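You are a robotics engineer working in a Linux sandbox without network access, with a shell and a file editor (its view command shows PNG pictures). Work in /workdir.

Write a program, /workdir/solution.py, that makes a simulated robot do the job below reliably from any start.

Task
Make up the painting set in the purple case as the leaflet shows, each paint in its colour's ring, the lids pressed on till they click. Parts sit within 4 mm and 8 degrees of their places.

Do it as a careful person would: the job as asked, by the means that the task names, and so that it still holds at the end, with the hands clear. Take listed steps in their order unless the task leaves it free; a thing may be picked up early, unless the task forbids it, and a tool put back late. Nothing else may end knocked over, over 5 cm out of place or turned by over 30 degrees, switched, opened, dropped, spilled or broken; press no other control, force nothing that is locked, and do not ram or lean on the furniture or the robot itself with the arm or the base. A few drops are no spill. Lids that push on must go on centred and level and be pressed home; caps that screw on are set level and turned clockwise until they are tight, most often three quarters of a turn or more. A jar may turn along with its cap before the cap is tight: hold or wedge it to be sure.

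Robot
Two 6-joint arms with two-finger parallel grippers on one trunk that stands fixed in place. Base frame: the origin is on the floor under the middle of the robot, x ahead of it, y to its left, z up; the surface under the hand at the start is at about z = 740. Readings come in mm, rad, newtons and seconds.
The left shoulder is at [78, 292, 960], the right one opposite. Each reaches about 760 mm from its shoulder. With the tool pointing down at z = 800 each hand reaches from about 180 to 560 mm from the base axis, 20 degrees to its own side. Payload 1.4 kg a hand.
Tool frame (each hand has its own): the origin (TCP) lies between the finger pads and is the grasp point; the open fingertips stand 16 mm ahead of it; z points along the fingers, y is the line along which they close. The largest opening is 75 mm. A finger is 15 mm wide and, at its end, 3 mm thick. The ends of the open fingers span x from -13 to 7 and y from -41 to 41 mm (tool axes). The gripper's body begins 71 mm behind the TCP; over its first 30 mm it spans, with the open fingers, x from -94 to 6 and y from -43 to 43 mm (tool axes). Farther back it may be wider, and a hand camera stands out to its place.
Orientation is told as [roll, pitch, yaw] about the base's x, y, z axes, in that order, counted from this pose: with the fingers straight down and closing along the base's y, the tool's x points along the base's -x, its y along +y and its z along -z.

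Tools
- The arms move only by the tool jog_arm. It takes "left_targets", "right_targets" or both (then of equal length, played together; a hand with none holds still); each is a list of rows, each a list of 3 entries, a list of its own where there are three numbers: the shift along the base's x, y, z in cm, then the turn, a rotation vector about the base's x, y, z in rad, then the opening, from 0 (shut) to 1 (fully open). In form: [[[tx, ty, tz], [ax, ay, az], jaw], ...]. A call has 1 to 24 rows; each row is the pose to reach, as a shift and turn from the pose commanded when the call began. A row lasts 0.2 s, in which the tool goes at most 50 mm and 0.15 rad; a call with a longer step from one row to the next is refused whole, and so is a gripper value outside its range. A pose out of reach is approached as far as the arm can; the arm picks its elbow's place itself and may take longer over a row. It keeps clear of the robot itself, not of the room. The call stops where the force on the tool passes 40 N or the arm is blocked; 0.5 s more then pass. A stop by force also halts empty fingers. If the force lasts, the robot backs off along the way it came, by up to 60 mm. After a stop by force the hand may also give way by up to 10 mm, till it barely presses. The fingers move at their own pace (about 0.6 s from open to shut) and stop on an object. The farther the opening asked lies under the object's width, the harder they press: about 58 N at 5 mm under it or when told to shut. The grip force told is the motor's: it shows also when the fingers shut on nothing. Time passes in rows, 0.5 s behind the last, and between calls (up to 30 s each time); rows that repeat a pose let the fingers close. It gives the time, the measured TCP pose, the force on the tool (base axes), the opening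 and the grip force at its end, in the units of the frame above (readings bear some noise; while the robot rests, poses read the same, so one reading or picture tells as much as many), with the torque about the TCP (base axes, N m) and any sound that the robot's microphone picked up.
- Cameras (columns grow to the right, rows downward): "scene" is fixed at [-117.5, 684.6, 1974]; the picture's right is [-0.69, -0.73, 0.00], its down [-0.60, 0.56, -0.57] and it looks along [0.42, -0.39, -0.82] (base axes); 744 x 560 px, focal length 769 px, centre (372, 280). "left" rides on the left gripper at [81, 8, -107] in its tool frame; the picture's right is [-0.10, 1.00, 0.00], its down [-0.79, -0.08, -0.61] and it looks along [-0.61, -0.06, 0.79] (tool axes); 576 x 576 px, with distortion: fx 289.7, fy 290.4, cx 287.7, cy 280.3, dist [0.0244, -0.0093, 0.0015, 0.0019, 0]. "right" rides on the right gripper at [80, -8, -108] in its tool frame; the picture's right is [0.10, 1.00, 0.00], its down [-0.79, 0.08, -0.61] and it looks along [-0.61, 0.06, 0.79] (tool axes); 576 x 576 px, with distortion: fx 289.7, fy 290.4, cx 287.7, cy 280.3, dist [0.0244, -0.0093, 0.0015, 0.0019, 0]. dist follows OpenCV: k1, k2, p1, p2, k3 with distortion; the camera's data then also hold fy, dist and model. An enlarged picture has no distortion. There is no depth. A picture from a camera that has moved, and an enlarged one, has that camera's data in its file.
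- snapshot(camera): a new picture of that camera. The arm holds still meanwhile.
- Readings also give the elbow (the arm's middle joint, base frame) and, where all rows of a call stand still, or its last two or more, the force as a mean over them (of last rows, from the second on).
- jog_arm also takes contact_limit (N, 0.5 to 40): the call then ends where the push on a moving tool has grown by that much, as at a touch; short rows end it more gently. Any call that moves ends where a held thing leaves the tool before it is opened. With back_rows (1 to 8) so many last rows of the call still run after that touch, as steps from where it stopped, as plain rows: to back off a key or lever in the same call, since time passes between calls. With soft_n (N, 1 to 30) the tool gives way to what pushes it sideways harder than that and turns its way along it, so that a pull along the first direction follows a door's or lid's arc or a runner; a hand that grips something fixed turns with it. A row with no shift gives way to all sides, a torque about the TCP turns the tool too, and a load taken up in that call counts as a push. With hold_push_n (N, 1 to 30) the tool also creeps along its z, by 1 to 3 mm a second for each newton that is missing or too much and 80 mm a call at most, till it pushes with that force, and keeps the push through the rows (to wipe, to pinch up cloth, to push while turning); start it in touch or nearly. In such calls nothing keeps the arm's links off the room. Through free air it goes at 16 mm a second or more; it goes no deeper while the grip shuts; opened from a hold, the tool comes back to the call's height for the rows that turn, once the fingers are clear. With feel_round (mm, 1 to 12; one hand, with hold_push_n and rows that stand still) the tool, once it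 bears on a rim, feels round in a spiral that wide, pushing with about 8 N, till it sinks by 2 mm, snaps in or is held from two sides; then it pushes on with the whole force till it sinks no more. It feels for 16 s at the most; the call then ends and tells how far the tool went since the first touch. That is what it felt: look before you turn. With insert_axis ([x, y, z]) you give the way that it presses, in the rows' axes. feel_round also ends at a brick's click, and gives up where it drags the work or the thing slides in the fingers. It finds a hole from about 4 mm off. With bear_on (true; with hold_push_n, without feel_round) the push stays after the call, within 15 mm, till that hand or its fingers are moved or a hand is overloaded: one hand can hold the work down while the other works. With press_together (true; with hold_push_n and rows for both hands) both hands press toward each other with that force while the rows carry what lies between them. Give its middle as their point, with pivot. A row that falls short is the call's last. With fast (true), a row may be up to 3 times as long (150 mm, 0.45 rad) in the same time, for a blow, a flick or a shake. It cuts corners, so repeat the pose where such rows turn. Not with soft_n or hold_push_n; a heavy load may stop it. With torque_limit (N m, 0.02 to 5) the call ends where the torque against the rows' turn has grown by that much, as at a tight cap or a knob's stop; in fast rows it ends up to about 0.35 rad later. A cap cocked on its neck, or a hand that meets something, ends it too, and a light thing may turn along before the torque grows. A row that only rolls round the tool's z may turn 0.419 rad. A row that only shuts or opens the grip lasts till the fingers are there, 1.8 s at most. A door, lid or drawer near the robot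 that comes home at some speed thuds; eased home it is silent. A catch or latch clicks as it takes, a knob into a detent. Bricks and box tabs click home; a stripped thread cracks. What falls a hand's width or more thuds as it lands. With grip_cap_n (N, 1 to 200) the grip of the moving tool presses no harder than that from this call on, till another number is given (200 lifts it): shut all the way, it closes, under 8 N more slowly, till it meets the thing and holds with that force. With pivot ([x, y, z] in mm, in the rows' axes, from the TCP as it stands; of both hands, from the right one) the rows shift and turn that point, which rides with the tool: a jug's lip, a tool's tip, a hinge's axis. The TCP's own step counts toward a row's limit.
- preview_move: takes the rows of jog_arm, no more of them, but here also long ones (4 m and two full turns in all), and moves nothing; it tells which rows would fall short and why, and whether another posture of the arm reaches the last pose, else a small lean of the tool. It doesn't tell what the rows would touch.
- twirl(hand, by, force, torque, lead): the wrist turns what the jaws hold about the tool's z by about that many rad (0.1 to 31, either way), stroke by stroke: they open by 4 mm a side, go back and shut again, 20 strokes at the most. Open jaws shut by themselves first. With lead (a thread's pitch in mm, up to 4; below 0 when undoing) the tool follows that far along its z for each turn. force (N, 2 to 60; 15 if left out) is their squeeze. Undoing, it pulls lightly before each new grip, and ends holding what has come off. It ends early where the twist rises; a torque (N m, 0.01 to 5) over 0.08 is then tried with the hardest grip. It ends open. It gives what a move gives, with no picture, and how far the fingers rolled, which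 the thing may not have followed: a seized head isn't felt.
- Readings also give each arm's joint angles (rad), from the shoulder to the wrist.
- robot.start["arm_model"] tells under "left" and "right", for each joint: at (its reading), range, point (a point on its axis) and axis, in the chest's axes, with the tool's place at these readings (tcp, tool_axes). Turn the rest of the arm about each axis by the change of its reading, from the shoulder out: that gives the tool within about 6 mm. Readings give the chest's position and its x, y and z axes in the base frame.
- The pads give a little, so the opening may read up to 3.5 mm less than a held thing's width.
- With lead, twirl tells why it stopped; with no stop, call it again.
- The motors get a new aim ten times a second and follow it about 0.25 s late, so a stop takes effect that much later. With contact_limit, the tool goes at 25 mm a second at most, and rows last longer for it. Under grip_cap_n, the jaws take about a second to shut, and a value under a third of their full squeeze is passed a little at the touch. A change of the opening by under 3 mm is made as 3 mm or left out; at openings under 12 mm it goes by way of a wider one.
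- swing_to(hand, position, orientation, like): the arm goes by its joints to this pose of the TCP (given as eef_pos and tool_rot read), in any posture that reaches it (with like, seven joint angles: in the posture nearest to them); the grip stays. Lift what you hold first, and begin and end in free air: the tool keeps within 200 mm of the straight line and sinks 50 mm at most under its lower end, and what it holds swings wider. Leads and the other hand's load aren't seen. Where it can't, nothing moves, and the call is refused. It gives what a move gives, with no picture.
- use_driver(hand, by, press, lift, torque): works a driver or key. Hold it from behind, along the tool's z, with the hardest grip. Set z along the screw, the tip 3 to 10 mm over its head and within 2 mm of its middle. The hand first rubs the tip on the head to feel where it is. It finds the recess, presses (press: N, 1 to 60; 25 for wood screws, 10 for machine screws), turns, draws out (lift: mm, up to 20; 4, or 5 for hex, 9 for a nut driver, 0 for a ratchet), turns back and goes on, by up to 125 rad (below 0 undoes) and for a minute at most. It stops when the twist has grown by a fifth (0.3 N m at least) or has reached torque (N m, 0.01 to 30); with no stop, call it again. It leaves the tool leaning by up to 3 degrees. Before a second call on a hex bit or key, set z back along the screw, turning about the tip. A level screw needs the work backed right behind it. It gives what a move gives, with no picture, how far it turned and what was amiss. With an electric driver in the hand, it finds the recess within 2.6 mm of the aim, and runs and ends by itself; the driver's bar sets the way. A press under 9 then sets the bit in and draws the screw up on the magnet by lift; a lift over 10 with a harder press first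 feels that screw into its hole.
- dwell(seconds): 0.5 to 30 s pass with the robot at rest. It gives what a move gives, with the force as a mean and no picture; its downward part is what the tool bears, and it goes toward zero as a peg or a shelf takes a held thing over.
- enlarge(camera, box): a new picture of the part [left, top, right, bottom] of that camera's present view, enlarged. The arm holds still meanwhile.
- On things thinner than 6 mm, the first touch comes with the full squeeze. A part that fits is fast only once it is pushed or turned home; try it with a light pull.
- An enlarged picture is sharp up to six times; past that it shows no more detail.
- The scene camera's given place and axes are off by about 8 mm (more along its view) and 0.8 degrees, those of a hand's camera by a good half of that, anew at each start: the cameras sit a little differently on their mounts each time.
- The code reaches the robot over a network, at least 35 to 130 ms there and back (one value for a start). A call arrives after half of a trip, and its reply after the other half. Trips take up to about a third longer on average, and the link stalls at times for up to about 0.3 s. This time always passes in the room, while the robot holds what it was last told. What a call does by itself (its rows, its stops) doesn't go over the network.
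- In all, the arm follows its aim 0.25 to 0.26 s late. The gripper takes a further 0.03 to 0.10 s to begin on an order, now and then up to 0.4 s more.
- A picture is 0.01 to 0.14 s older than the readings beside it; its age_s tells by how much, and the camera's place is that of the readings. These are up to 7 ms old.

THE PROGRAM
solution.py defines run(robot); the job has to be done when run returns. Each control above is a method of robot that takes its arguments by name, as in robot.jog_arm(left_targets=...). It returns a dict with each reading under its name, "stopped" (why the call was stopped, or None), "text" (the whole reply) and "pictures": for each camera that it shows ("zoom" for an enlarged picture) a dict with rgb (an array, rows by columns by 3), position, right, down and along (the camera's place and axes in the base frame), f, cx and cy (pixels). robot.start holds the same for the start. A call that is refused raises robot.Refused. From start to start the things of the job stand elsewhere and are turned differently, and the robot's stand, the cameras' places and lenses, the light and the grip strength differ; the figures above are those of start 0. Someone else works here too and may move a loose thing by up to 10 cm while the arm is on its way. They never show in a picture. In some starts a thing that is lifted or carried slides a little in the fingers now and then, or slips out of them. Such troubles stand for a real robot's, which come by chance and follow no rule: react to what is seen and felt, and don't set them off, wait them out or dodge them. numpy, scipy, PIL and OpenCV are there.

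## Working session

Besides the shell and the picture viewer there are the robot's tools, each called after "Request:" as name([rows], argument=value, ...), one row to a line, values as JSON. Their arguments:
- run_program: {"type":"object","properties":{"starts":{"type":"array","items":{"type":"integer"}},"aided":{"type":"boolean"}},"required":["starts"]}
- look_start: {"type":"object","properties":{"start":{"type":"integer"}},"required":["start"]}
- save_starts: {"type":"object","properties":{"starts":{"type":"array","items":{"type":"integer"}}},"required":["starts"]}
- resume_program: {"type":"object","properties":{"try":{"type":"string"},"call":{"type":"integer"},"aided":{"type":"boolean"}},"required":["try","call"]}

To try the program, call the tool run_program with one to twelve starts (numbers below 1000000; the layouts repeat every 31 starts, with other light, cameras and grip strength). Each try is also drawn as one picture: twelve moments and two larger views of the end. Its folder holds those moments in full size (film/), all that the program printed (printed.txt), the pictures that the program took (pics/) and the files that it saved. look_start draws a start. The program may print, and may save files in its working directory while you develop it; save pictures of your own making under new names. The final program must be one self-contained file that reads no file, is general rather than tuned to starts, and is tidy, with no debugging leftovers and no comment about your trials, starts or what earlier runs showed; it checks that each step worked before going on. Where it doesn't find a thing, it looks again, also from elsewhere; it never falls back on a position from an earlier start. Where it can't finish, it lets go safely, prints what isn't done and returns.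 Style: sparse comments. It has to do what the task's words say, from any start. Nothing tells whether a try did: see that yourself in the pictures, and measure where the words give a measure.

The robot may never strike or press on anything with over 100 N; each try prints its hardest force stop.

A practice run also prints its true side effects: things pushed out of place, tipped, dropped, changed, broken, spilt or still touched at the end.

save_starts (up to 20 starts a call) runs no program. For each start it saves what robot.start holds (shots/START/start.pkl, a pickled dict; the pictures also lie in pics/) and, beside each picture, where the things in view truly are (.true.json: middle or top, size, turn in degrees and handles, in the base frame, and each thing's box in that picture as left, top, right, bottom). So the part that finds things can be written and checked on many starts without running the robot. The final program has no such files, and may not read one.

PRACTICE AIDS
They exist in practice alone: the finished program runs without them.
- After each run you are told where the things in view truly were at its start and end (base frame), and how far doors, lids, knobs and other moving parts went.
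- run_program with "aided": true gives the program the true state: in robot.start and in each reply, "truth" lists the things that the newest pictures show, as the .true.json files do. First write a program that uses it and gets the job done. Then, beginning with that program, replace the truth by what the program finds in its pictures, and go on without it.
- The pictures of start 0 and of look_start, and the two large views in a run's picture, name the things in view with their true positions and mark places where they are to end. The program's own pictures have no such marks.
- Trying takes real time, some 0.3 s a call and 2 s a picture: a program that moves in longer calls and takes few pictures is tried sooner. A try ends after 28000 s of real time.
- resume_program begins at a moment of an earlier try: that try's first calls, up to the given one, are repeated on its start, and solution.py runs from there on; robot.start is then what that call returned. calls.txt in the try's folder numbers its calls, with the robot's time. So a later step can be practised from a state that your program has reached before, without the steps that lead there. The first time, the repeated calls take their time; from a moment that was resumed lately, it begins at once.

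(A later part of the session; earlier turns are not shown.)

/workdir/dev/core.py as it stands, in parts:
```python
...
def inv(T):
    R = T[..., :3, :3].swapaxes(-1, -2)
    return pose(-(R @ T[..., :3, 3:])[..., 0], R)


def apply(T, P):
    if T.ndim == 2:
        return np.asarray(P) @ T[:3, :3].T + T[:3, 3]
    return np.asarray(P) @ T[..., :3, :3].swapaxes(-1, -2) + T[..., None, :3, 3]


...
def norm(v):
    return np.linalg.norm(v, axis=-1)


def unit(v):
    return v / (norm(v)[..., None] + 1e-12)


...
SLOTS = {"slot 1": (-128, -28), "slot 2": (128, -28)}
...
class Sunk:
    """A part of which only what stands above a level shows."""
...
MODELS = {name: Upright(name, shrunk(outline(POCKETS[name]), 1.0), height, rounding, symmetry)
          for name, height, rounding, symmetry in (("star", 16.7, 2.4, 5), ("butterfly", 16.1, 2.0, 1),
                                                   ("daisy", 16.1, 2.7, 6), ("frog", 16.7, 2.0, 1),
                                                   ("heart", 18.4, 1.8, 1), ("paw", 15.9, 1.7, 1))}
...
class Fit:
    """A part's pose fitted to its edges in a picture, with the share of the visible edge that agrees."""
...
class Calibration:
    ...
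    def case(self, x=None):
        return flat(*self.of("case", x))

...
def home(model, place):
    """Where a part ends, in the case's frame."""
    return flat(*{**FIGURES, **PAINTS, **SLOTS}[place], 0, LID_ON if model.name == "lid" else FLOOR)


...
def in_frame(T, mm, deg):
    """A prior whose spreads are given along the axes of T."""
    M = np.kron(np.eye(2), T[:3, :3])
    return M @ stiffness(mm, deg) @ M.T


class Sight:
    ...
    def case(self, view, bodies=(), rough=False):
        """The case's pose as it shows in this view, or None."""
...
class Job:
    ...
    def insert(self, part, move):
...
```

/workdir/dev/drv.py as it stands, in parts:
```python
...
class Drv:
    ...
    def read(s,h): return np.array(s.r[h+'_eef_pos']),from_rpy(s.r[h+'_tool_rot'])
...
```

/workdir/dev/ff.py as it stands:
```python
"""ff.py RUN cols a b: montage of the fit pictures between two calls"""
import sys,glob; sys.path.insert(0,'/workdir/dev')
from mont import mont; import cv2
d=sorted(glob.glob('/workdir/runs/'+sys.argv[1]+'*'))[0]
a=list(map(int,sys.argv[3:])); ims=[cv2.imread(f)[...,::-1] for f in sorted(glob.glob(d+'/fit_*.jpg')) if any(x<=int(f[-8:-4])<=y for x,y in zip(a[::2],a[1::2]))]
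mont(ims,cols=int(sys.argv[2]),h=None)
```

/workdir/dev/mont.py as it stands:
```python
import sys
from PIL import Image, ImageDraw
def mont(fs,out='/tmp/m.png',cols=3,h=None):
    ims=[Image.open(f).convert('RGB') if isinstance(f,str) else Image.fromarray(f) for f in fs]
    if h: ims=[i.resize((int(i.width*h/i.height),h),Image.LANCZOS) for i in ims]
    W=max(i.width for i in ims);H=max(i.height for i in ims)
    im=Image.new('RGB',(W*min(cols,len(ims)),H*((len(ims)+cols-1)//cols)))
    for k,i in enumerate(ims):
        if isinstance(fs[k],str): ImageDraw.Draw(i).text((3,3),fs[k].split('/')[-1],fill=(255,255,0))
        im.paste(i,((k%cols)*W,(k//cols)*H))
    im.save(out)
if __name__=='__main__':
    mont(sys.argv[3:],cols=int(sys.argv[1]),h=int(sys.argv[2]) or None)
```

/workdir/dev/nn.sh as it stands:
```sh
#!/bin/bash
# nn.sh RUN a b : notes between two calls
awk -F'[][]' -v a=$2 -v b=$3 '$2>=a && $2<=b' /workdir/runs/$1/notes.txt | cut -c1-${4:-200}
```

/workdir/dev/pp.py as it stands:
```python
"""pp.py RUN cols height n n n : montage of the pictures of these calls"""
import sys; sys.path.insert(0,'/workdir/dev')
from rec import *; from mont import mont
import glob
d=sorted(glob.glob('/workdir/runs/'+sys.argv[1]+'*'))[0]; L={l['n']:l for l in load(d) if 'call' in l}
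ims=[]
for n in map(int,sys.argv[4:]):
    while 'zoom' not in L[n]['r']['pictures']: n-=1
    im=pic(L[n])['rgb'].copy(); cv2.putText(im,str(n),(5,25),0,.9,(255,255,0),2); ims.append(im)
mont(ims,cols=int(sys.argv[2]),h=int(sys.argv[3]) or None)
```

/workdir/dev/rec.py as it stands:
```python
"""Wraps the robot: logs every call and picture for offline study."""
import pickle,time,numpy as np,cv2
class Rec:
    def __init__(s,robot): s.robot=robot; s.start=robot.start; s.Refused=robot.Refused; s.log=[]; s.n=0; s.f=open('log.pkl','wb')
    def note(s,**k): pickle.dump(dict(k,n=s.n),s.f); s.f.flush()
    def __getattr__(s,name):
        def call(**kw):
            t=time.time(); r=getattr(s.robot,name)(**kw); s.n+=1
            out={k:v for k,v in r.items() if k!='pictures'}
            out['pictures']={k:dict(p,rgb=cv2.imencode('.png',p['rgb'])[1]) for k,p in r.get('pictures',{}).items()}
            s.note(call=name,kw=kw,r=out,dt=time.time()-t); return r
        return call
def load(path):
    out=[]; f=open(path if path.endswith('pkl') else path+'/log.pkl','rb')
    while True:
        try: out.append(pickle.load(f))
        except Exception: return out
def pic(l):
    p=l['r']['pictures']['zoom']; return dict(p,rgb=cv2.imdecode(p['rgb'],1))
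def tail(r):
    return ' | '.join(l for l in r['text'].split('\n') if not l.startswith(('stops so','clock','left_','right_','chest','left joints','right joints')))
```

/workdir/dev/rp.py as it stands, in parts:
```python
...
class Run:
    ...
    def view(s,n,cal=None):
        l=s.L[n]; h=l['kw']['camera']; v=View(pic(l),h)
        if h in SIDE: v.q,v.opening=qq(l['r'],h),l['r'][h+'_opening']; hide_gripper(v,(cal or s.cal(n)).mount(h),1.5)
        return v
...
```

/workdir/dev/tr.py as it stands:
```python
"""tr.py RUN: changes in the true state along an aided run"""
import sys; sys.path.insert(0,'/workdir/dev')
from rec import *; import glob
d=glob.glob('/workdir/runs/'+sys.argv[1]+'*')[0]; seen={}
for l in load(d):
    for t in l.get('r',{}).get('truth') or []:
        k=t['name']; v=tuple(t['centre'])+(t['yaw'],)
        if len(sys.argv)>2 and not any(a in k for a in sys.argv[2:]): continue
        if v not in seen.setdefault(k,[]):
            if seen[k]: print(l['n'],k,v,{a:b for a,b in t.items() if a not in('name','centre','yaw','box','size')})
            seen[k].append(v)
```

View /tmp/m.png

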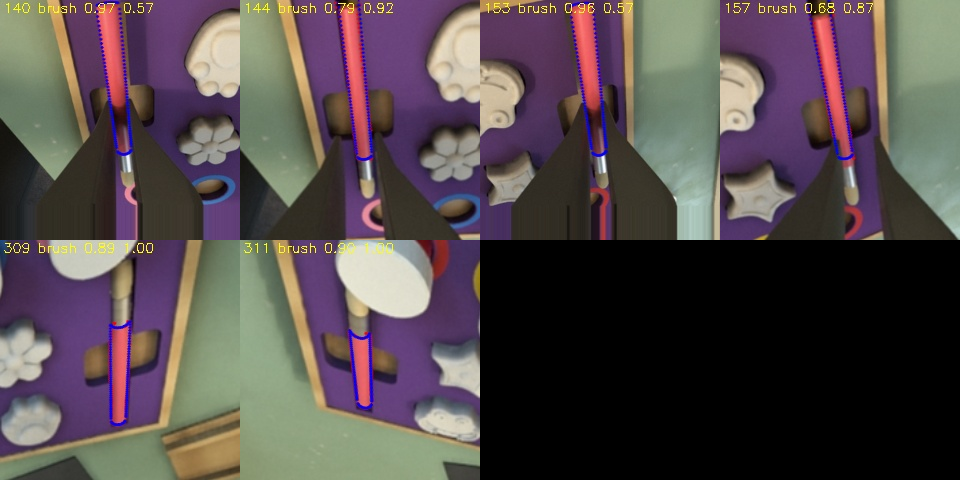

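```bash
cd /workdir && for d in runs/024* runs/025* runs/026*; do echo $d; grep -E "EDGE brush|seated brush" $d/notes.txt | cut -c1-120; done 2>/dev/null | head -190
```

```text
runs/024_start0
[190] EDGE brush off [ 0.4 -0.6 -0.2] [ 0.1  0.4 -0.4] miss [0.9 0.6 0.2] u [-1. -0.] end [-0.7  1.3 -5.4] [ 0.3  0.3 -0
[192] seated brush [ 1.3  0.  -1.9] [0.  3.7 0.1] 0.83 0.97
[204] EDGE brush off [-0.4 -2.3  2.7] [ 0.1  0.5 -0.4] miss [ 1.5 -0.5  1.5] u [-1. -0.] end [ 0.5  1.4 -7.9] [ 0.2  0.2
[206] seated brush [-0.5  0.5  0.7] [ 0.   5.5 -1.2] 0.72 0.93
[393] seated brush [-0.5 -2.2 -1. ] [ 0.   5.3 -6.2] 0.58 1.00
[393] seated brush [-1.7 -0.3  0.1] [0.  0.6 0.4] 0.87 0.54
runs/024_start10
[393] EDGE brush off [1.1 0.9 4.9] [-0.2  0.2  0. ] miss [ 1.3 -0.6  2.4] u [-0.1  1. ] end [ 0.3  0.8 -6.6] [-0.3 -0.  
[395] seated brush [-0.9  0.6  0.2] [-2.5 -0.3  0.2] 0.86 0.74
[406] EDGE brush off [ 0.8 -2.8  2.2] [-0.3 -0.4 -0.6] miss [ 0.8 -0.4  1.5] u [-0.1  1. ] end [ 0.4  1.2 -4.4] [ 0.   0
[408] seated brush [0.3 2.3 0.2] [-1.6 -0.2 -1. ] 0.65 0.60
[923] seated brush [1.2 1.8 0.4] [-3.6 -0.4  0.4] 0.54 1.00
[923] seated brush [-0.5  0.3 -0.1] [-2.8 -0.3 -0.6] 0.90 1.00
runs/024_start13
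[150] EDGE brush off [ 1.4 -0.6 -0.8] [0.3 0.2 0.2] miss [ 0.9  0.2 -0.3] u [-1. -0.] end [-0.9  0.  -5.4] [ 0.3  0.5 -0
[152] seated brush [ 0.7 -0.3 -2. ] [-0.1  3.9 -0.2] 0.85 0.92
[164] EDGE brush off [-1.7 -2.9  1. ] [-0.1  0.5 -0.1] miss [ 0.9 -0.9  0.7] u [-1. -0.] end [-1.7  0.8 -6.1] [0.4 0.1 0
[166] seated brush [ 0.5  0.6 -0.2] [-0.   2.  -0.6] 0.87 0.88
[357] seated brush [-1.2 -1.2 -1.4] [-0.1  5.3 -5.7] 0.59 1.00
[357] seated brush [-2.3 -0.3 -0.1] [-0.   0.3  0.1] 0.82 0.50
runs/024_start16
[165] EDGE brush off [ 1.3 -0.8  0.5] [ 0.   0.3 -0.1] miss [ 0.2 -0.6  0.8] u [-1. -0.] end [-0.4  0.8 -5.2] [0.3 0.1 0
[167] seated brush [-0.3 -0.4 -0.7] [-0.2  6.1 -0.9] 0.70 1.00
[179] EDGE brush off [-2.6 -2.9  2.7] [-0.2 -0.1 -0.4] miss [ 0.8 -1.1  1.6] u [-1. -0.] end [ 1.5  1.1 -8.8] [ 0.3 -0.3
[181] seated brush [-0.7  0.3  1.9] [-0.2  5.4 -1.8] 0.82 1.00
[332] seated brush [ 0.1 -1.5 -0.3] [-0.   0.5 -1.2] 0.56 1.00
[332] seated brush [-2.2 -1.  -0.2] [-0.   0.2  0.2] 0.90 0.51
runs/024_start17
[168] EDGE brush off [0.3 0.5 0.4] [0.1 0.7 0.2] miss [-0.1  0.1  0.2] u [-1. -0.] end [-1.  -0.2 -6.7] [ 0.3  0.1 -0. ]
[170] seated brush [-0.9  0.3 -0.4] [-0.1  5.   0.3] 0.76 1.00
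[182] EDGE brush off [ 1.3 -1.7  4. ] [-0.4  0.3  0.3] miss [ 1.6 -0.9  2.2] u [-1. -0.] end [ 0.2  1.4 -8. ] [0.3 0.3 0
[184] seated brush [-1.4  0.9  1.5] [-0.1  5.8 -1.2] 0.83 0.91
[360] seated brush [-0.8 -0.6 -1. ] [-0.1  6.5 -5.2] 0.65 1.00
[360] seated brush [-1.8  0.4  0.1] [-0.   0.9  0.5] 0.93 0.62
runs/024_start19
[246] EDGE brush off [ 0.9 -1.8  2. ] [-0.3  0.3  0. ] miss [ 1.3 -0.1  1.6] u [-1.  -0.2] end [ 0.6  0.2 -6.1] [ 0.2 -0
[248] seated brush [-0.8 -0.6 -0.5] [-1.4  6.6 -0.9] 0.79 1.00
[263] EDGE brush off [ 0.8 -0.8  2.4] [0.1 0.1 0.1] miss [ 0.5 -0.4  1.6] u [-1.  -0.2] end [ 1.6  1.3 -5. ] [ 0.6 -0.4 
[265] seated brush [0.1 0.2 0. ] [-1.1  5.  -1.6] 0.75 1.00
[419] seated brush [-3.4 -1.1 -0.5] [-0.1  0.5 -0.1] 0.90 0.69
[419] seated brush [-1.  -0.7 -1. ] [-1.4  6.4  4.3] 0.66 1.00
[421] seated brush [0. 0. 0.] [0. 0. 0.] 0.00 0.00
[424] seated brush [-0.5  1.7 -0.8] [-0.5  2.   1.3] 0.49 1.00
runs/024_start23
[228] EDGE brush off [ 0.5 -0.6  1.9] [-0.2  0.6  0.3] miss [ 0.4 -0.2  1.3] u [-1. -0.] end [-0.4  1.1 -7.6] [-0.1  0. 
[230] seated brush [-1.  -0.3  0.9] [-0.   6.5 -0.8] 0.74 1.00
[244] EDGE brush off [-2.3 -2.3  0.2] [-0.1  0.2 -0.2] miss [ 0.1 -0.2  0.7] u [-1. -0.] end [ 0.8  1.1 -7.9] [ 0.  -0.2
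[246] seated brush [-1.6  0.2 -0.1] [-0.   0.2  0. ] 0.80 1.00
[411] seated brush [-0.3  0.5 -0.7] [-0.   2.   1.7] 0.52 1.00
[411] seated brush [-2.8  0.4 -0.2] [-0.   0.6 -0.1] 0.90 0.49
runs/024_start26
[169] EDGE brush off [ 2.1 -2.3 -0.1] [-0.2 -1.6 -0.3] miss [ 1.2 -0.7  0.9] u [-1. -0.] end [ 1.1  1.2 -6.8] [ 0.2  0.3
[171] seated brush [-0.6  0.6  0.1] [-0.   4.9  0.8] 0.71 0.99
[387] seated brush [-1.5  2.5 -1.1] [-0.   4.   4.7] 0.57 1.00
runs/024_start28
[230] EDGE brush off [ 2.4 -1.  -1.2] [-0.1 -1.8  0.5] miss [ 0.4 -0.3  0.3] u [-1.  0.] end [-0.7  0.8 -7.5] [0.4 0.5 0
[232] seated brush [ 1.2  0.1 -1.1] [0.  0.1 0.2] 0.79 0.90
[244] EDGE brush off [ 1.5 -2.2 -1.3] [-0.1 -2.1  0.1] miss [ 0.9 -0.4  0.5] u [-1.  0.] end [ 0.   1.  -6.2] [ 0.5  0.3
[246] seated brush [ 0.2  0.4 -1.9] [ 0.   4.6 -0.5] 0.82 0.93
[415] seated brush [-3.6  0.6 -0.2] [0.  0.2 0.7] 0.00 0.11
[415] seated brush [-1.6  2.   0.1] [-0.  -1.4  1.3] 0.45 0.96
[417] seated brush [-0.   0.4 -0.1] [-0.  -2.1 -0. ] 0.86 0.68
runs/024_start4
[174] EDGE brush off [ 1.7 -3.2  3.3] [ 0.1  1.4 -0.6] miss [1.5 0.1 1.7] u [-1.  0.] end [-1.3  0.7 -5. ] [0.4 0.7 0.1]
[176] seated brush [ 0.9 -0.9 -1.7] [ 0.1  3.9 -0.2] 0.80 1.00
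[196] EDGE brush off [ 0.8 -2.6  1.3] [-0.3 -1.3  0.4] miss [-0.1 -1.1  1. ] u [-1.  0.] end [-0.1  1.7 -7.2] [0.4 0.1 0
[198] seated brush [ 0.2  0.9 -0.6] [ 0.2  4.6 -0.8] 0.76 0.94
[391] seated brush [-2.7  0.4  0. ] [-0.  -0.1  0.1] 0.87 0.43
[391] seated brush [-0.3  2.7 -0.6] [0.1 4.2 7. ] 0.51 1.00
runs/024_start5
[255] EDGE brush off [ 2.1 -1.3 -0.1] [ 0.2  0.  -0.1] miss [ 0.5 -0.3  0.3] u [-1. -0.] end [-1.4  0.7 -6.7] [ 0.7  0.4
[257] seated brush [-0.2 -0.1 -1.4] [-0.   3.4 -0.3] 0.78 0.90
[270] EDGE brush off [-1.5 -3.   4. ] [-0.1 -0.  -0.6] miss [ 1.  -1.   2.5] u [-1. -0.] end [ 0.9  1.  -8.6] [ 0.3 -0.1
[272] seated brush [-1.3  0.4  1.4] [-0.1  5.6 -1.8] 0.79 1.00
[506] seated brush [-0.6 -2.4 -0.7] [-0.   6.2 -6.3] 0.65 1.00
[506] seated brush [-1.1 -0.3 -0.3] [ 0.  -0.2 -0.2] 0.87 0.65
runs/024_start7
[178] EDGE brush off [ 1.3 -1.   3.6] [-0.1 -0.7  0.1] miss [ 1.1 -1.   2.8] u [-1.  -0.1] end [ 0.   0.3 -6. ] [0.3 0.3
[180] seated brush [-0.6 -0.3 -0. ] [-0.4  4.7 -0.5] 0.77 0.97
[194] EDGE brush off [-0.1 -2.3  3.6] [-0.1 -0.2 -0.2] miss [ 1.  -0.5  2.8] u [-1.  -0.1] end [ 1.1  1.7 -6.5] [ 0.5 -0
[196] seated brush [-1.7  0.3 -0.4] [ 0.  -0.2  0.3] 0.75 1.00
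[462] seated brush [-1.2 -1.4  0. ] [-0.   0.4  0.1] 0.87 0.53
[462] seated brush [-0.6 -2.1 -0.5] [-0.2  4.3 -5.9] 0.56 1.00
runs/025_start0
runs/025_start10
runs/025_start4
runs/025_start5
runs/026_start11
[142] EDGE brush u [-0.3 -1. ] end [-0.1 -1.7 -4.7] [ 0.1  0.3 -0. ]
[144] seated brush [ 0.9 -0.4  3.2] [-6.1  1.7  0.6] 0.79 0.92
[155] EDGE brush u [-0.3 -1. ] end [-2.8 -3.1 -4.8] [ 0.1  0.6 -0.2]
[157] seated brush [ 0.2 -0.3  0.6] [-3.   0.8 -0.1] 0.68 0.87
[309] seated brush [ 3.4 -3.5  0. ] [-4.5  1.2 -1.4] 0.79 0.94
[309] seated brush [ 0.9 -0.5 -0.2] [-1.8  0.5  0.4] 0.89 1.00
[311] seated brush [ 1.1 -2.4 -0.2] [-4.2  1.2 -0.8] 0.90 1.00
runs/026_start14
[143] EDGE brush u [-1. -0.] end [-0.9  0.3 -5.9] [ 0.3  0.1 -0. ]
[145] seated brush [ 0.8 -0.4 -1.6] [ 0.   4.4 -0.1] 0.81 1.00
[157] EDGE brush u [-1.  0.] end [ 0.8  1.9 -7.9] [0.7 0.4 0.3]
[159] seated brush [-1.3  0.4  0.7] [-0.   6.1 -1.5] 0.79 0.91
[325] seated brush [-0.9 -1.5 -1. ] [ 0.   6.2 -5.9] 0.42 1.00
[325] seated brush [-2.2 -1.4 -0.1] [ 0.   0.  -0.1] 0.87 0.53
runs/026_start15
[139] EDGE brush u [-1.  -0.1] end [-0.6  1.6 -5.2] [0.2 0.1 0.1]
[141] seated brush [-0.9  0.3  0.5] [-0.3  5.  -0.3] 0.77 1.00
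[154] EDGE brush u [-1.  -0.1] end [ 0.6  2.  -7.4] [0.4 0.3 0.1]
[156] seated brush [-1.7  0.6  0.7] [-0.4  6.  -1.4] 0.84 0.91
[312] seated brush [-0.7  1.2 -0.6] [-0.1  1.2  1.4] 0.51 1.00
[312] seated brush [-3.3  0.  -0.2] [-0.   0.6  0.2] 0.95 0.43
runs/026_start18
[150] EDGE brush u [-1. -0.] end [-0.8 -0.7 -6.2] [ 0.4  0.7 -0.1]
[152] seated brush [ 0.2 -0.7 -0.7] [-0.   5.5 -0.5] 0.75 0.97
[164] EDGE brush u [-1. -0.] end [ 0.7  1.3 -7.9] [0.9 0.2 0.2]
[166] seated brush [-0.5 -0.1  1. ] [-0.   5.5 -2. ] 0.82 0.91
[322] seated brush [ 0.7 -0.2 -1.1] [-0.   2.   1.8] 0.53 1.00
[322] seated brush [-3.  -0.8 -0.2] [-0.   0.2  0.1] 0.91 0.31
runs/026_start20
[152] EDGE brush u [-1.  0.] end [-0.8  0.3 -6.5] [ 0.6  0.1 -0.2]
[154] seated brush [-0.1  0.5 -1.1] [0.2 6.  0. ] 0.77 0.91
[167] EDGE brush u [-1.  0.] end [-0.   1.9 -5.5] [0.9 0.3 0.2]
[169] seated brush [ 0.7  0.7 -0.7] [ 0.   1.1 -0. ] 0.78 0.84
[321] seated brush [ 0.5 -0.9 -0.1] [ 0.   0.3 -0.1] 0.47 1.00
[321] seated brush [-2.3 -0.8 -0.2] [0.  0.3 0.1] 0.89 0.45
runs/026_start21
[147] EDGE brush u [-0.1  1. ] end [-0.4  1.4 -7.7] [ 0.4  0.3 -0.2]
[149] seated brush [0.1 1.6 0.2] [ 7.5  0.4 -0.8] 0.83 0.90
[163] EDGE brush u [-0.1  1. ] end [ 0.3  0.3 -7.3] [-0.   0.2  0.3]
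[165] seated brush [-0.5  0.8  1.3] [5.1 0.3 1.1] 0.78 0.96
[318] seated brush [-0.4  1.5  0.4] [-3.  -0.2  0.1] 0.73 1.00
[318] seated brush [-0.4  0.1 -0.2] [-0.4 -0.  -0.1] 0.60 0.78
runs/026_start22
[156] EDGE brush u [ 1.  -0.1] end [ 0.2  0.2 -7.3] [-0.2  0.3 -0.1]
[158] seated brush [ 0.3 -0.4  0. ] [0.1 1.7 0.2] 0.84 1.00
[174] EDGE brush u [ 1.  -0.1] end [-0.2 -0.1 -6.2] [ 0.1  0.5 -0.1]
[176] seated brush [0.8 0.5 0.4] [ 0.   0.5 -0.2] 0.78 0.82
[325] seated brush [2.8 1.3 0.3] [0.3 3.3 1.4] 0.70 0.90
[325] seated brush [ 0.2 -0.3 -0.3] [ 0.2  2.5 -0.6] 0.87 1.00
runs/026_start24
[294] EDGE brush u [-0.1  1. ] end [-0.5  0.  -8.8] [-0.2  0.4  0.1]
[296] seated brush [ 0.4  0.7 -0.8] [ 3.   0.2 -0.1] 0.87 0.89
[649] seated brush [ 2.5 -0.8 -0.5] [-1.  -0.1  2.6] 0.47 0.92
[813] seated brush [ 2.  -1.4 -0.1] [-1.6 -0.1  2. ] 0.46 0.92
runs/026_start25
[184] EDGE brush u [-1. -0.] end [ 0.   0.7 -6. ] [0.  0.  0.1]
[186] seated brush [-1.   0.1 -0.4] [-0.   5.5  0.5] 0.73 1.00
[199] EDGE brush u [-1. -0.] end [ 2.6  0.2 -9.4] [ 0.1 -0.1  0.4]
[201] seated brush [-0.7  0.2  0.7] [-0.   5.6 -1.7] 0.83 1.00
[368] seated brush [-2.9  1.  -0.2] [-0.   0.5  0.1] 0.88 0.47
[368] seated brush [-0.9  2.3 -0.9] [0.  3.8 4.5] 0.55 1.00
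runs/026_start27
[151] EDGE brush u [-1.   0.1] end [-0.5 -0.7 -6.7] [-0.2  0.1 -0. ]
[153] seated brush [ 0.1 -0.6 -0.3] [ 0.2  2.7 -0.4] 0.75 0.97
[165] EDGE brush u [-1.   0.1] end [ 0.6  2.4 -7.9] [ 0.5 -0.1  0.1]
[167] seated brush [ 1.5  0.2 -1.1] [ 0.2  4.  -1. ] 0.69 0.95
[347] seated brush [ 0.3  0.1 -0.7] [0.2 3.8 0.2] 0.56 1.00
[347] seated brush [-2.1 -0.5 -0.1] [ 0.   0.1 -0.1] 0.91 0.42
runs/026_start29
[145] EDGE brush u [-0.1  1. ] end [-1.5  0.1 -8.3] [0.2 0.5 0.2]
[147] seated brush [-0.   1.1  0. ] [-2.3 -0.1  0. ] 0.88 1.00
[458] seated brush [ 0.2 -0.1 -0.3] [-2.9 -0.2 -2.6] 0.61 0.69
runs/026_start6
[208] EDGE brush u [-1. -0.] end [-0.2  0.8 -6.5] [0.1 0.4 0.2]
[210] seated brush [-0.3 -0.1 -0.5] [ 0.   6.  -0.4] 0.81 1.00
[222] EDGE brush u [-1.  0.] end [-0.2  0.2 -5.8] [ 0.3 -0.1 -0. ]
[224] seated brush [-0.7  0.5 -1.7] [ 0.   2.8 -0.1] 0.83 0.99
[383] seated brush [-2.5  0.7 -0.1] [ 0.  -0.5 -0.6] 0.88 0.28
[383] seated brush [0.3 2.  0.1] [ 0.  -1.6  1.3] 0.50 0.88
```

```bash
cd /workdir && cat > dev/bs.py <<'E'
import sys; sys.path.insert(0,'/workdir/dev')
from rp import *
import re
def ends(view,cam,T):
    m=Sunk(MODELS['brush'],5)
    eye=(inv(T)@cam)[:3,3]; cross=abs(unit(eye)[0])
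    fit=Fit(view,cam,m,T,in_frame(T,[0.3,1.5,4],[4,1,0.3]),(4,2.5,1.5,1))
    z=apply(inv(T)@fit.pose,[[0,-62.5,0],[0,62.5,0]])
    return cross,z[:,2],z[0,1]+62.5,fit
for d in sorted(glob.glob('/workdir/runs/02[46]*')):
    name=d.split('/')[-1]
    R=Run(name+'')
    if R.d!=d: continue
    t=open(d+'/notes.txt').read()
    ns=[int(x) for x in re.findall(r'\[(\d+)\] seated brush',t)]
    for n in sorted(set(ns)):
        f=[f for f in R.fits if f['n']==n and f['name']=='brush']
        if not f: continue
        cal=R.cal(n); cal.x=f[0]['x'].copy(); v=R.view(n,cal); cam=f[0]['cam']
        for s in SLOTS:
            T=cal.case()@home(MODELS['brush'],s)
            if min(norm(g['pose'][:2,3]-T[:2,3]) for g in f)>20: continue
            c,z,al,fit=ends(v,cam,T)
            print(name,n,s,f'cross {c:.2f} dist {norm(cam[:3,3]-T[:3,3]):.0f}',z,f'{al:.1f} share {fit.share:.2f} shown {fit.shown:.2f}')
E
python3 dev/bs.py > /tmp/bs.txt; awk '$6>0.2' /tmp/bs.txt; echo; grep start11 /tmp/bs.txt
```

```text
024_start0 393 slot 2 cross 0.61 dist 336 [-0.1  0.7] -2.7 share 0.92 shown 1.00
024_start10 408 slot 1 cross 0.41 dist 165 [-0.2  2.2] -2.1 share 0.94 shown 0.49
024_start10 923 slot 1 cross 0.74 dist 424 [-2.  -1.7] -0.9 share 0.79 shown 1.00
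024_start13 357 slot 2 cross 0.61 dist 339 [-5.1 -6. ] -0.9 share 0.87 shown 1.00
024_start16 332 slot 2 cross 0.62 dist 385 [0.2 1.1] -3.5 share 0.94 shown 1.00
024_start17 360 slot 1 cross 0.24 dist 280 [0.5 1.3] -2.4 share 0.95 shown 0.73
024_start17 360 slot 2 cross 0.57 dist 331 [-0.8 -0.5] -2.1 share 0.91 shown 1.00
024_start19 265 slot 2 cross 0.28 dist 170 [ 2.  -2.7] -1.1 share 0.76 shown 1.00
024_start19 419 slot 1 cross 0.53 dist 324 [-0.9 -2.6] -1.7 share 0.92 shown 1.00
024_start19 419 slot 2 cross 0.30 dist 289 [ 0.2 -0.4] -3.8 share 0.95 shown 0.82
024_start19 424 slot 2 cross 0.60 dist 342 [-3.4 -4.1] -1.9 share 0.95 shown 1.00
024_start23 411 slot 1 cross 0.61 dist 337 [-0.2 -0.7] -3.8 share 0.91 shown 1.00
024_start26 387 slot 1 cross 0.64 dist 345 [0.5 1.7] -3.3 share 0.92 shown 1.00
024_start28 415 slot 1 cross 0.71 dist 362 [-0.3  0.1] -1.7 share 0.81 shown 0.94
024_start4 391 slot 1 cross 0.73 dist 359 [ 0.6 -0.4] -2.5 share 0.87 shown 1.00
024_start5 506 slot 2 cross 0.60 dist 379 [0.6 1.2] -2.7 share 0.93 shown 1.00
024_start7 462 slot 2 cross 0.71 dist 352 [0.7 1.3] -3.1 share 0.91 shown 1.00
026_start11 157 slot 1 cross 0.22 dist 175 [-0.4  6.5] 3.5 share 0.78 shown 0.88
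026_start11 309 slot 1 cross 0.59 dist 367 [-1.7  8.3] 5.5 share 0.81 shown 0.88
026_start14 325 slot 2 cross 0.60 dist 336 [-4.5  2. ] -2.1 share 0.71 shown 1.00
026_start15 312 slot 1 cross 0.64 dist 346 [0.6 0.2] -3.9 share 0.92 shown 1.00
026_start18 322 slot 1 cross 0.65 dist 346 [-1.3 -1.7] -1.9 share 0.92 shown 1.00
026_start20 321 slot 2 cross 0.62 dist 341 [-3.2 -3.8] -1.7 share 0.88 shown 1.00
026_start21 318 slot 1 cross 0.67 dist 372 [-0.9 -0.9] -0.4 share 0.99 shown 0.71
026_start22 325 slot 2 cross 0.60 dist 363 [ 0.3 -0.3] 0.1 share 0.78 shown 0.85
026_start24 649 slot 1 cross 0.70 dist 365 [-1.3 -1.2] 1.1 share 0.79 shown 0.87
026_start24 813 slot 1 cross 0.70 dist 364 [-1.4 -1.5] 1.5 share 0.79 shown 0.85
026_start25 368 slot 1 cross 0.62 dist 344 [0.4 1.9] -3.9 share 0.92 shown 1.00
026_start27 167 slot 2 cross 0.24 dist 169 [ 1.7 -4.6] 0.3 share 0.62 shown 0.88
026_start27 347 slot 1 cross 0.62 dist 340 [-2.4 -3. ] 0.7 share 0.97 shown 1.00
026_start29 458 slot 1 cross 0.62 dist 361 [-0.9 -0.1] 1.8 share 0.80 shown 0.71
026_start6 383 slot 1 cross 0.68 dist 352 [-0.5  0.1] -2.9 share 0.93 shown 0.82

026_start11 144 slot 2 cross 0.05 dist 177 [-0.7  4. ] 2.5 share 0.95 shown 0.95
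026_start11 157 slot 1 cross 0.22 dist 175 [-0.4  6.5] 3.5 share 0.78 shown 0.88
026_start11 309 slot 1 cross 0.59 dist 367 [-1.7  8.3] 5.5 share 0.81 shown 0.88
026_start11 309 slot 2 cross 0.13 dist 300 [-4.1 -1. ] -2.2 share 0.93 shown 1.00
026_start11 311 slot 1 cross 0.11 dist 304 [-3.5  7. ] 5.0 share 0.92 shown 1.00
```

```bash
cd /workdir && awk '$6<=0.2' /tmp/bs.txt
```

```text
024_start0 192 slot 1 cross 0.04 dist 183 [-2.5 -1.3] -0.2 share 0.94 shown 0.98
024_start0 206 slot 2 cross 0.15 dist 176 [-1.5 -1.5] -0.9 share 0.93 shown 0.87
024_start0 393 slot 1 cross 0.19 dist 272 [-1.  -1.4] -1.0 share 0.92 shown 0.65
024_start10 395 slot 2 cross 0.08 dist 171 [-1.1  7. ] 1.1 share 0.89 shown 0.92
024_start10 923 slot 2 cross 0.19 dist 292 [-4.2  1. ] -1.3 share 0.91 shown 1.00
024_start13 152 slot 1 cross 0.06 dist 187 [-2.1 -0.6] -1.2 share 0.91 shown 0.97
024_start13 166 slot 2 cross 0.18 dist 183 [-2.8 -2.3] -1.2 share 0.94 shown 0.85
024_start13 357 slot 1 cross 0.18 dist 274 [-1.3 -1.7] -1.6 share 0.91 shown 0.60
024_start16 167 slot 1 cross 0.03 dist 185 [-5.4  1.7] -1.5 share 0.82 shown 1.00
024_start16 181 slot 2 cross 0.12 dist 169 [-1.   0.4] -1.2 share 0.93 shown 1.00
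024_start16 332 slot 1 cross 0.06 dist 304 [-6.2 -5.3] 0.3 share 0.97 shown 0.60
024_start17 170 slot 1 cross 0.03 dist 181 [ 6.2 -8. ] 0.3 share 0.77 shown 1.00
024_start17 184 slot 2 cross 0.15 dist 177 [-0.6 -2.6] 0.0 share 0.95 shown 0.88
024_start19 248 slot 1 cross 0.02 dist 190 [-3.5 -1.2] -1.4 share 0.89 shown 1.00
024_start19 421 slot 2 cross 0.04 dist 255 [0. 0.] 0.0 share 0.00 shown 0.00
024_start23 230 slot 1 cross 0.06 dist 174 [ 0.5 -1.4] -1.6 share 0.86 shown 1.00
024_start23 246 slot 2 cross 0.20 dist 156 [-0.4 -0.6] -0.5 share 0.95 shown 1.00
024_start23 411 slot 2 cross 0.19 dist 273 [-1.1 -3.4] -1.7 share 0.92 shown 0.62
024_start26 171 slot 1 cross 0.04 dist 176 [ 9.3 -9.2] 1.1 share 0.71 shown 1.00
024_start28 232 slot 1 cross 0.07 dist 181 [-2.2 -2.1] -0.7 share 0.94 shown 0.97
024_start28 246 slot 2 cross 0.08 dist 178 [-4.  -2.3] -0.2 share 0.94 shown 1.00
024_start28 415 slot 2 cross 0.01 dist 254 [-4.1 -4. ] -2.1 share 0.00 shown 0.17
024_start28 417 slot 2 cross 0.05 dist 264 [-2.4  5.7] 0.2 share 0.95 shown 0.75
024_start4 176 slot 1 cross 0.03 dist 186 [-2.6  1.3] -1.6 share 0.89 shown 1.00
024_start4 198 slot 2 cross 0.14 dist 176 [-3.  -2.7] 0.8 share 0.96 shown 0.87
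024_start4 391 slot 2 cross 0.03 dist 244 [-2.4 -1. ] -1.6 share 0.94 shown 0.62
024_start5 257 slot 1 cross 0.04 dist 184 [-3.6 -0.9] -0.8 share 0.92 shown 0.97
024_start5 272 slot 2 cross 0.13 dist 172 [-1.8 -0.2] -1.5 share 0.94 shown 1.00
024_start5 506 slot 1 cross 0.10 dist 305 [-3.  -1.7] -0.1 share 0.96 shown 0.75
024_start7 180 slot 1 cross 0.05 dist 176 [-0.7 -1.1] -1.4 share 0.93 shown 1.00
024_start7 196 slot 2 cross 0.20 dist 156 [ 2.4 -3.2] 0.5 share 0.75 shown 1.00
024_start7 462 slot 1 cross 0.02 dist 247 [-4.  -2.6] 1.1 share 0.98 shown 0.63
026_start11 144 slot 2 cross 0.05 dist 177 [-0.7  4. ] 2.5 share 0.95 shown 0.95
026_start11 309 slot 2 cross 0.13 dist 300 [-4.1 -1. ] -2.2 share 0.93 shown 1.00
026_start11 311 slot 1 cross 0.11 dist 304 [-3.5  7. ] 5.0 share 0.92 shown 1.00
026_start14 145 slot 1 cross 0.01 dist 188 [-3.9  0.1] -1.0 share 0.87 shown 0.98
026_start14 159 slot 2 cross 0.13 dist 185 [-2.1 -1.6] -1.0 share 0.95 shown 0.90
026_start14 325 slot 1 cross 0.20 dist 275 [-5. -5.] 0.4 share 0.95 shown 0.65
026_start15 141 slot 1 cross 0.05 dist 180 [-2.2 -1.2] -0.5 share 0.89 shown 1.00
026_start15 156 slot 2 cross 0.17 dist 174 [-1.1 -3.2] -0.6 share 0.96 shown 0.90
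026_start15 312 slot 2 cross 0.12 dist 267 [ 1.1 -5.7] -2.1 share 0.94 shown 0.53
026_start18 152 slot 1 cross 0.05 dist 184 [ 0.6 -0.1] -2.0 share 0.92 shown 0.98
026_start18 166 slot 2 cross 0.17 dist 180 [-0.7  1.3] -1.9 share 0.96 shown 0.87
026_start18 322 slot 2 cross 0.12 dist 266 [0.2 1.9] -3.5 share 0.88 shown 0.40
026_start20 154 slot 1 cross 0.05 dist 185 [ 8.3 -9.6] 0.8 share 0.67 shown 0.97
026_start20 169 slot 2 cross 0.18 dist 187 [-2.9 -4.1] -0.1 share 0.94 shown 0.87
026_start20 321 slot 1 cross 0.16 dist 272 [-3.5 -4.7] -0.3 share 0.93 shown 0.55
026_start21 149 slot 2 cross 0.02 dist 184 [-4.  -2.7] -0.8 share 0.94 shown 0.97
026_start21 165 slot 1 cross 0.08 dist 172 [ 3.4 -3.7] 0.3 share 0.80 shown 0.92
026_start21 318 slot 2 cross 0.03 dist 276 [-1.5  6.8] -0.3 share 0.87 shown 1.00
026_start22 158 slot 1 cross 0.03 dist 179 [-2.1  1.2] -0.7 share 0.92 shown 1.00
026_start22 176 slot 2 cross 0.14 dist 177 [-0.1  4.8] -0.3 share 0.88 shown 0.92
026_start22 325 slot 1 cross 0.13 dist 293 [-2.8  3. ] 0.1 share 0.89 shown 1.00
026_start24 296 slot 1 cross 0.05 dist 180 [-3.4 -2.6] 0.1 share 0.94 shown 0.92
026_start25 186 slot 1 cross 0.05 dist 186 [ 9.2 -9.7] 0.6 share 0.75 shown 1.00
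026_start25 201 slot 2 cross 0.11 dist 161 [-1.3 -1.3] -1.2 share 0.95 shown 1.00
026_start25 368 slot 2 cross 0.15 dist 272 [-3.7 -5.7] -0.6 share 0.93 shown 0.58
026_start27 153 slot 1 cross 0.05 dist 180 [-0.1  0.9] -1.5 share 0.91 shown 1.00
026_start27 347 slot 2 cross 0.17 dist 271 [0.9 1.8] -2.8 share 0.90 shown 0.52
026_start29 147 slot 1 cross 0.04 dist 180 [-1.7  4.7] -0.2 share 0.84 shown 1.00
026_start6 210 slot 1 cross 0.04 dist 190 [-1.2 -1.9] -1.0 share 0.94 shown 1.00
026_start6 224 slot 2 cross 0.04 dist 192 [-5.3 -2.6] 0.1 share 0.95 shown 1.00
026_start6 383 slot 2 cross 0.07 dist 259 [-4.7 -2.2] -1.2 share 0.90 shown 0.35
```

```bash
cd /workdir && cat runs/026_start29/printed.txt | head -40; bash dev/nn.sh 026_start29 145 215 170
```

```text
brush: it does not lie still
[169] SETBACK brush it does not lie still
brush: it does not lie still
[196] SETBACK brush it does not lie still
brush: it does not lie still
[224] SETBACK brush it does not lie still
brush: it does not lie still
[250] SETBACK brush it does not lie still
brush: it does not lie still
[277] SETBACK brush it does not lie still
brush: it does not lie still
[304] SETBACK brush it does not lie still
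Not done: brush
[460] clock 910.90
[145] EDGE brush u [-0.1  1. ] end [-1.5  0.1 -8.3] [0.2 0.5 0.2]
[147] case left 112 1.00 1.34
[147] seated brush [-0.   1.1  0. ] [-2.3 -0.1  0. ] 0.88 1.00
[147] PLAN brush [250.5 488.8] left 36.00 slot 2 5.86
[151] lying brush [-0.7 33.3 -2.5] 749.47 0.94 0.92 0.87
[152] lying brush [ 0. -0. -0.] 749.43 0.96 0.96 0.87
[152] PLAN brush [249.8 522.1] left 12.00 slot 2 0.18
[155] lying brush [  2.4 -33.3   2.9] 752.32 0.93 0.90 1.00
[156] lying brush [-0.4 -4.2  0.7] 753.01 0.94 0.97 1.00
[157] lying brush [-0.1 -0.3  0.3] 753.28 0.94 0.97 1.00
[157] PLAN brush [251.7 484.4] left 36.00 slot 2 4.29
[160] lying brush [-2.  37.6 -3.8] 749.46 0.94 0.94 0.89
[161] lying brush [-0.1 -0.1 -0.2] 749.25 0.96 0.96 0.89
[161] PLAN brush [249.6 521.8] left 12.00 slot 2 0.18
[164] lying brush [  2.4 -33.2   4.1] 753.32 0.93 0.90 1.00
[165] lying brush [ 0.2  0.1 -0.8] 752.48 0.94 0.97 1.00
[165] PLAN brush [252.2 488.7] left 36.00 slot 2 5.35
[168] lying brush [-2.4 33.2 -2.7] 749.73 0.93 0.94 0.88
[169] lying brush [-0.2  0.  -0.2] 749.53 0.95 0.95 0.88
[169] PLAN brush [249.6 521.9] left 12.00 slot 2 0.18
[169] SETBACK brush it does not lie still
[174] closer brush [251.5 487.2 752.6] 0.98 ('brush', np.float64(0.9700327413140583))
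[174] scan left lost []
[174] PLAN brush [251.2 487. ] left 36.00 slot 2 5.26
[177] lying brush [-1.5 35.  -3.5] 749.57 0.93 0.95 0.87
[178] lying brush [-0.  -0.1 -0.1] 749.48 0.95 0.95 0.87
[178] PLAN brush [249.7 521.9] left 12.00 slot 2 0.18
[182] lying brush [  2.  -37.1   3.3] 752.74 0.79 0.90 1.00
[183] lying brush [ 0.3  4.1 -0.3] 752.48 0.94 0.97 1.00
[184] lying brush [-0.2 -0.   0.9] 753.38 0.94 0.97 1.00
[184] PLAN brush [251.7 488.8] left 36.00 slot 2 4.45
[187] lying brush [-1.9 33.3 -4. ] 749.41 0.92 0.93 0.88
[188] lying brush [0.4 0.9 0.6] 749.99 0.89 0.89 0.88
[188] PLAN brush [250.1 523. ] left 0.00 slot 2 0.00
[191] lying brush [  1.2 -34.4   2.3] 752.32 0.95 0.91 1.00
[192] lying brush [ 0.1 -0.1 -0.5] 751.85 0.96 0.98 1.00
[192] PLAN brush [251.5 488.6] left 36.00 slot 2 5.83
[195] lying brush [-2.7 34.3 -2.1] 749.79 0.94 0.95 0.88
[196] lying brush [ 0.5 -0.7 -0.1] 749.69 0.95 0.95 0.88
[196] PLAN brush [249.3 522.2] left 0.00 slot 2 0.00
[196] SETBACK brush it does not lie still
[201] closer brush [251.7 487.  752.5] 0.95 ('brush', np.float64(0.9800861608007024))
[201] scan left lost []
[201] PLAN brush [251.3 486.8] left 36.00 slot 2 5.10
[204] lying brush [-1.6 35.  -3.7] 749.55 0.95 0.93 0.86
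[205] lying brush [-0.1 -0.  -0.2] 749.38 0.96 0.97 0.86
[205] PLAN brush [249.6 521.8] left 12.00 slot 2 0.18
[209] lying brush [  2.2 -36.9   3.1] 752.53 0.93 0.90 1.00
[210] lying brush [0.2 3.9 0. ] 752.54 0.94 0.98 1.00
[211] lying brush [-0.1 -0.1  0.5] 753.00 0.94 0.97 1.00
[211] PLAN brush [251.9 488.8] left 36.00 slot 2 4.83
[214] lying brush [-2.4 33.2 -3.7] 749.30 0.95 0.94 0.88
[215] lying brush [-0.1 -0.1 -0.2] 749.12 0.95 0.96 0.88
[215] PLAN brush [249.5 521.9] left 12.00 slot 2 0.18
```

```bash
cd /workdir && python3 dev/pp.py 026_start29 3 400 151 152 155 ; cp /tmp/m.png /tmp/m1.png; python3 dev/ff.py 026_start29 4 151 157; python3 dev/tr.py 026_start29 brush | head; cat shots/29/pics/*scene.true.json | python3 -c "
import json,sys
d=json.load(sys.stdin)
for t in (d if isinstance(d,list) else d['things']): print(t['name'],t['centre'],t['yaw'])"
```

```text
1 chunky paint brush (252.0, 485.0, 757.0, 177.0) {'tilt': 90, 'foot_top_z': [752.0, 762.0]}
139 chunky paint brush (206.0, 487.0, 757.0, -3.0) {'tilt': 90, 'foot_top_z': [752.0, 762.0]}
141 chunky paint brush (521.0, 160.0, 775.0, 1.0) {'tilt': 88, 'foot_top_z': [767.0, 784.0]}
142 chunky paint brush (520.0, 159.0, 773.0, 1.0) {'tilt': 89, 'foot_top_z': [765.0, 781.0]}
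145 chunky paint brush (520.0, 160.0, 755.0, 7.0) {'tilt': 92, 'foot_top_z': [746.0, 763.0]}
146 chunky paint brush (520.0, 160.0, 753.0, 3.0) {'tilt': 90, 'foot_top_z': [747.0, 760.0]}
painting set case [394.0, 126.0, 749.0] -177.0
chunky plaster star [528.0, 364.0, 749.0] 163.0
chunky plaster butterfly [565.0, 544.0, 749.0] 137.0
chunky plaster daisy [231.0, 613.0, 749.0] 101.0
chunky plaster frog [425.0, 648.0, 749.0] -150.0
chunky plaster heart [349.0, 342.0, 752.0] -94.0
chunky plaster paw [359.0, 419.0, 752.0] 170.0
red paint pot [224.0, -278.0, 755.0] -128.0
yellow paint pot [417.0, -147.0, 755.0] 33.0
green paint pot [330.0, -226.0, 755.0] -84.0
blue paint pot [544.0, -320.0, 755.0] 134.0
pink paint pot [350.0, -75.0, 755.0] 106.0
chunky paint brush [208.0, 487.0, 757.0] 177.0
chunky paint brush [252.0, 485.0, 757.0] 177.0
paint pot lid [281.0, -135.0, 746.0] -136.0
paint pot lid [511.0, -240.0, 746.0] -146.0
```

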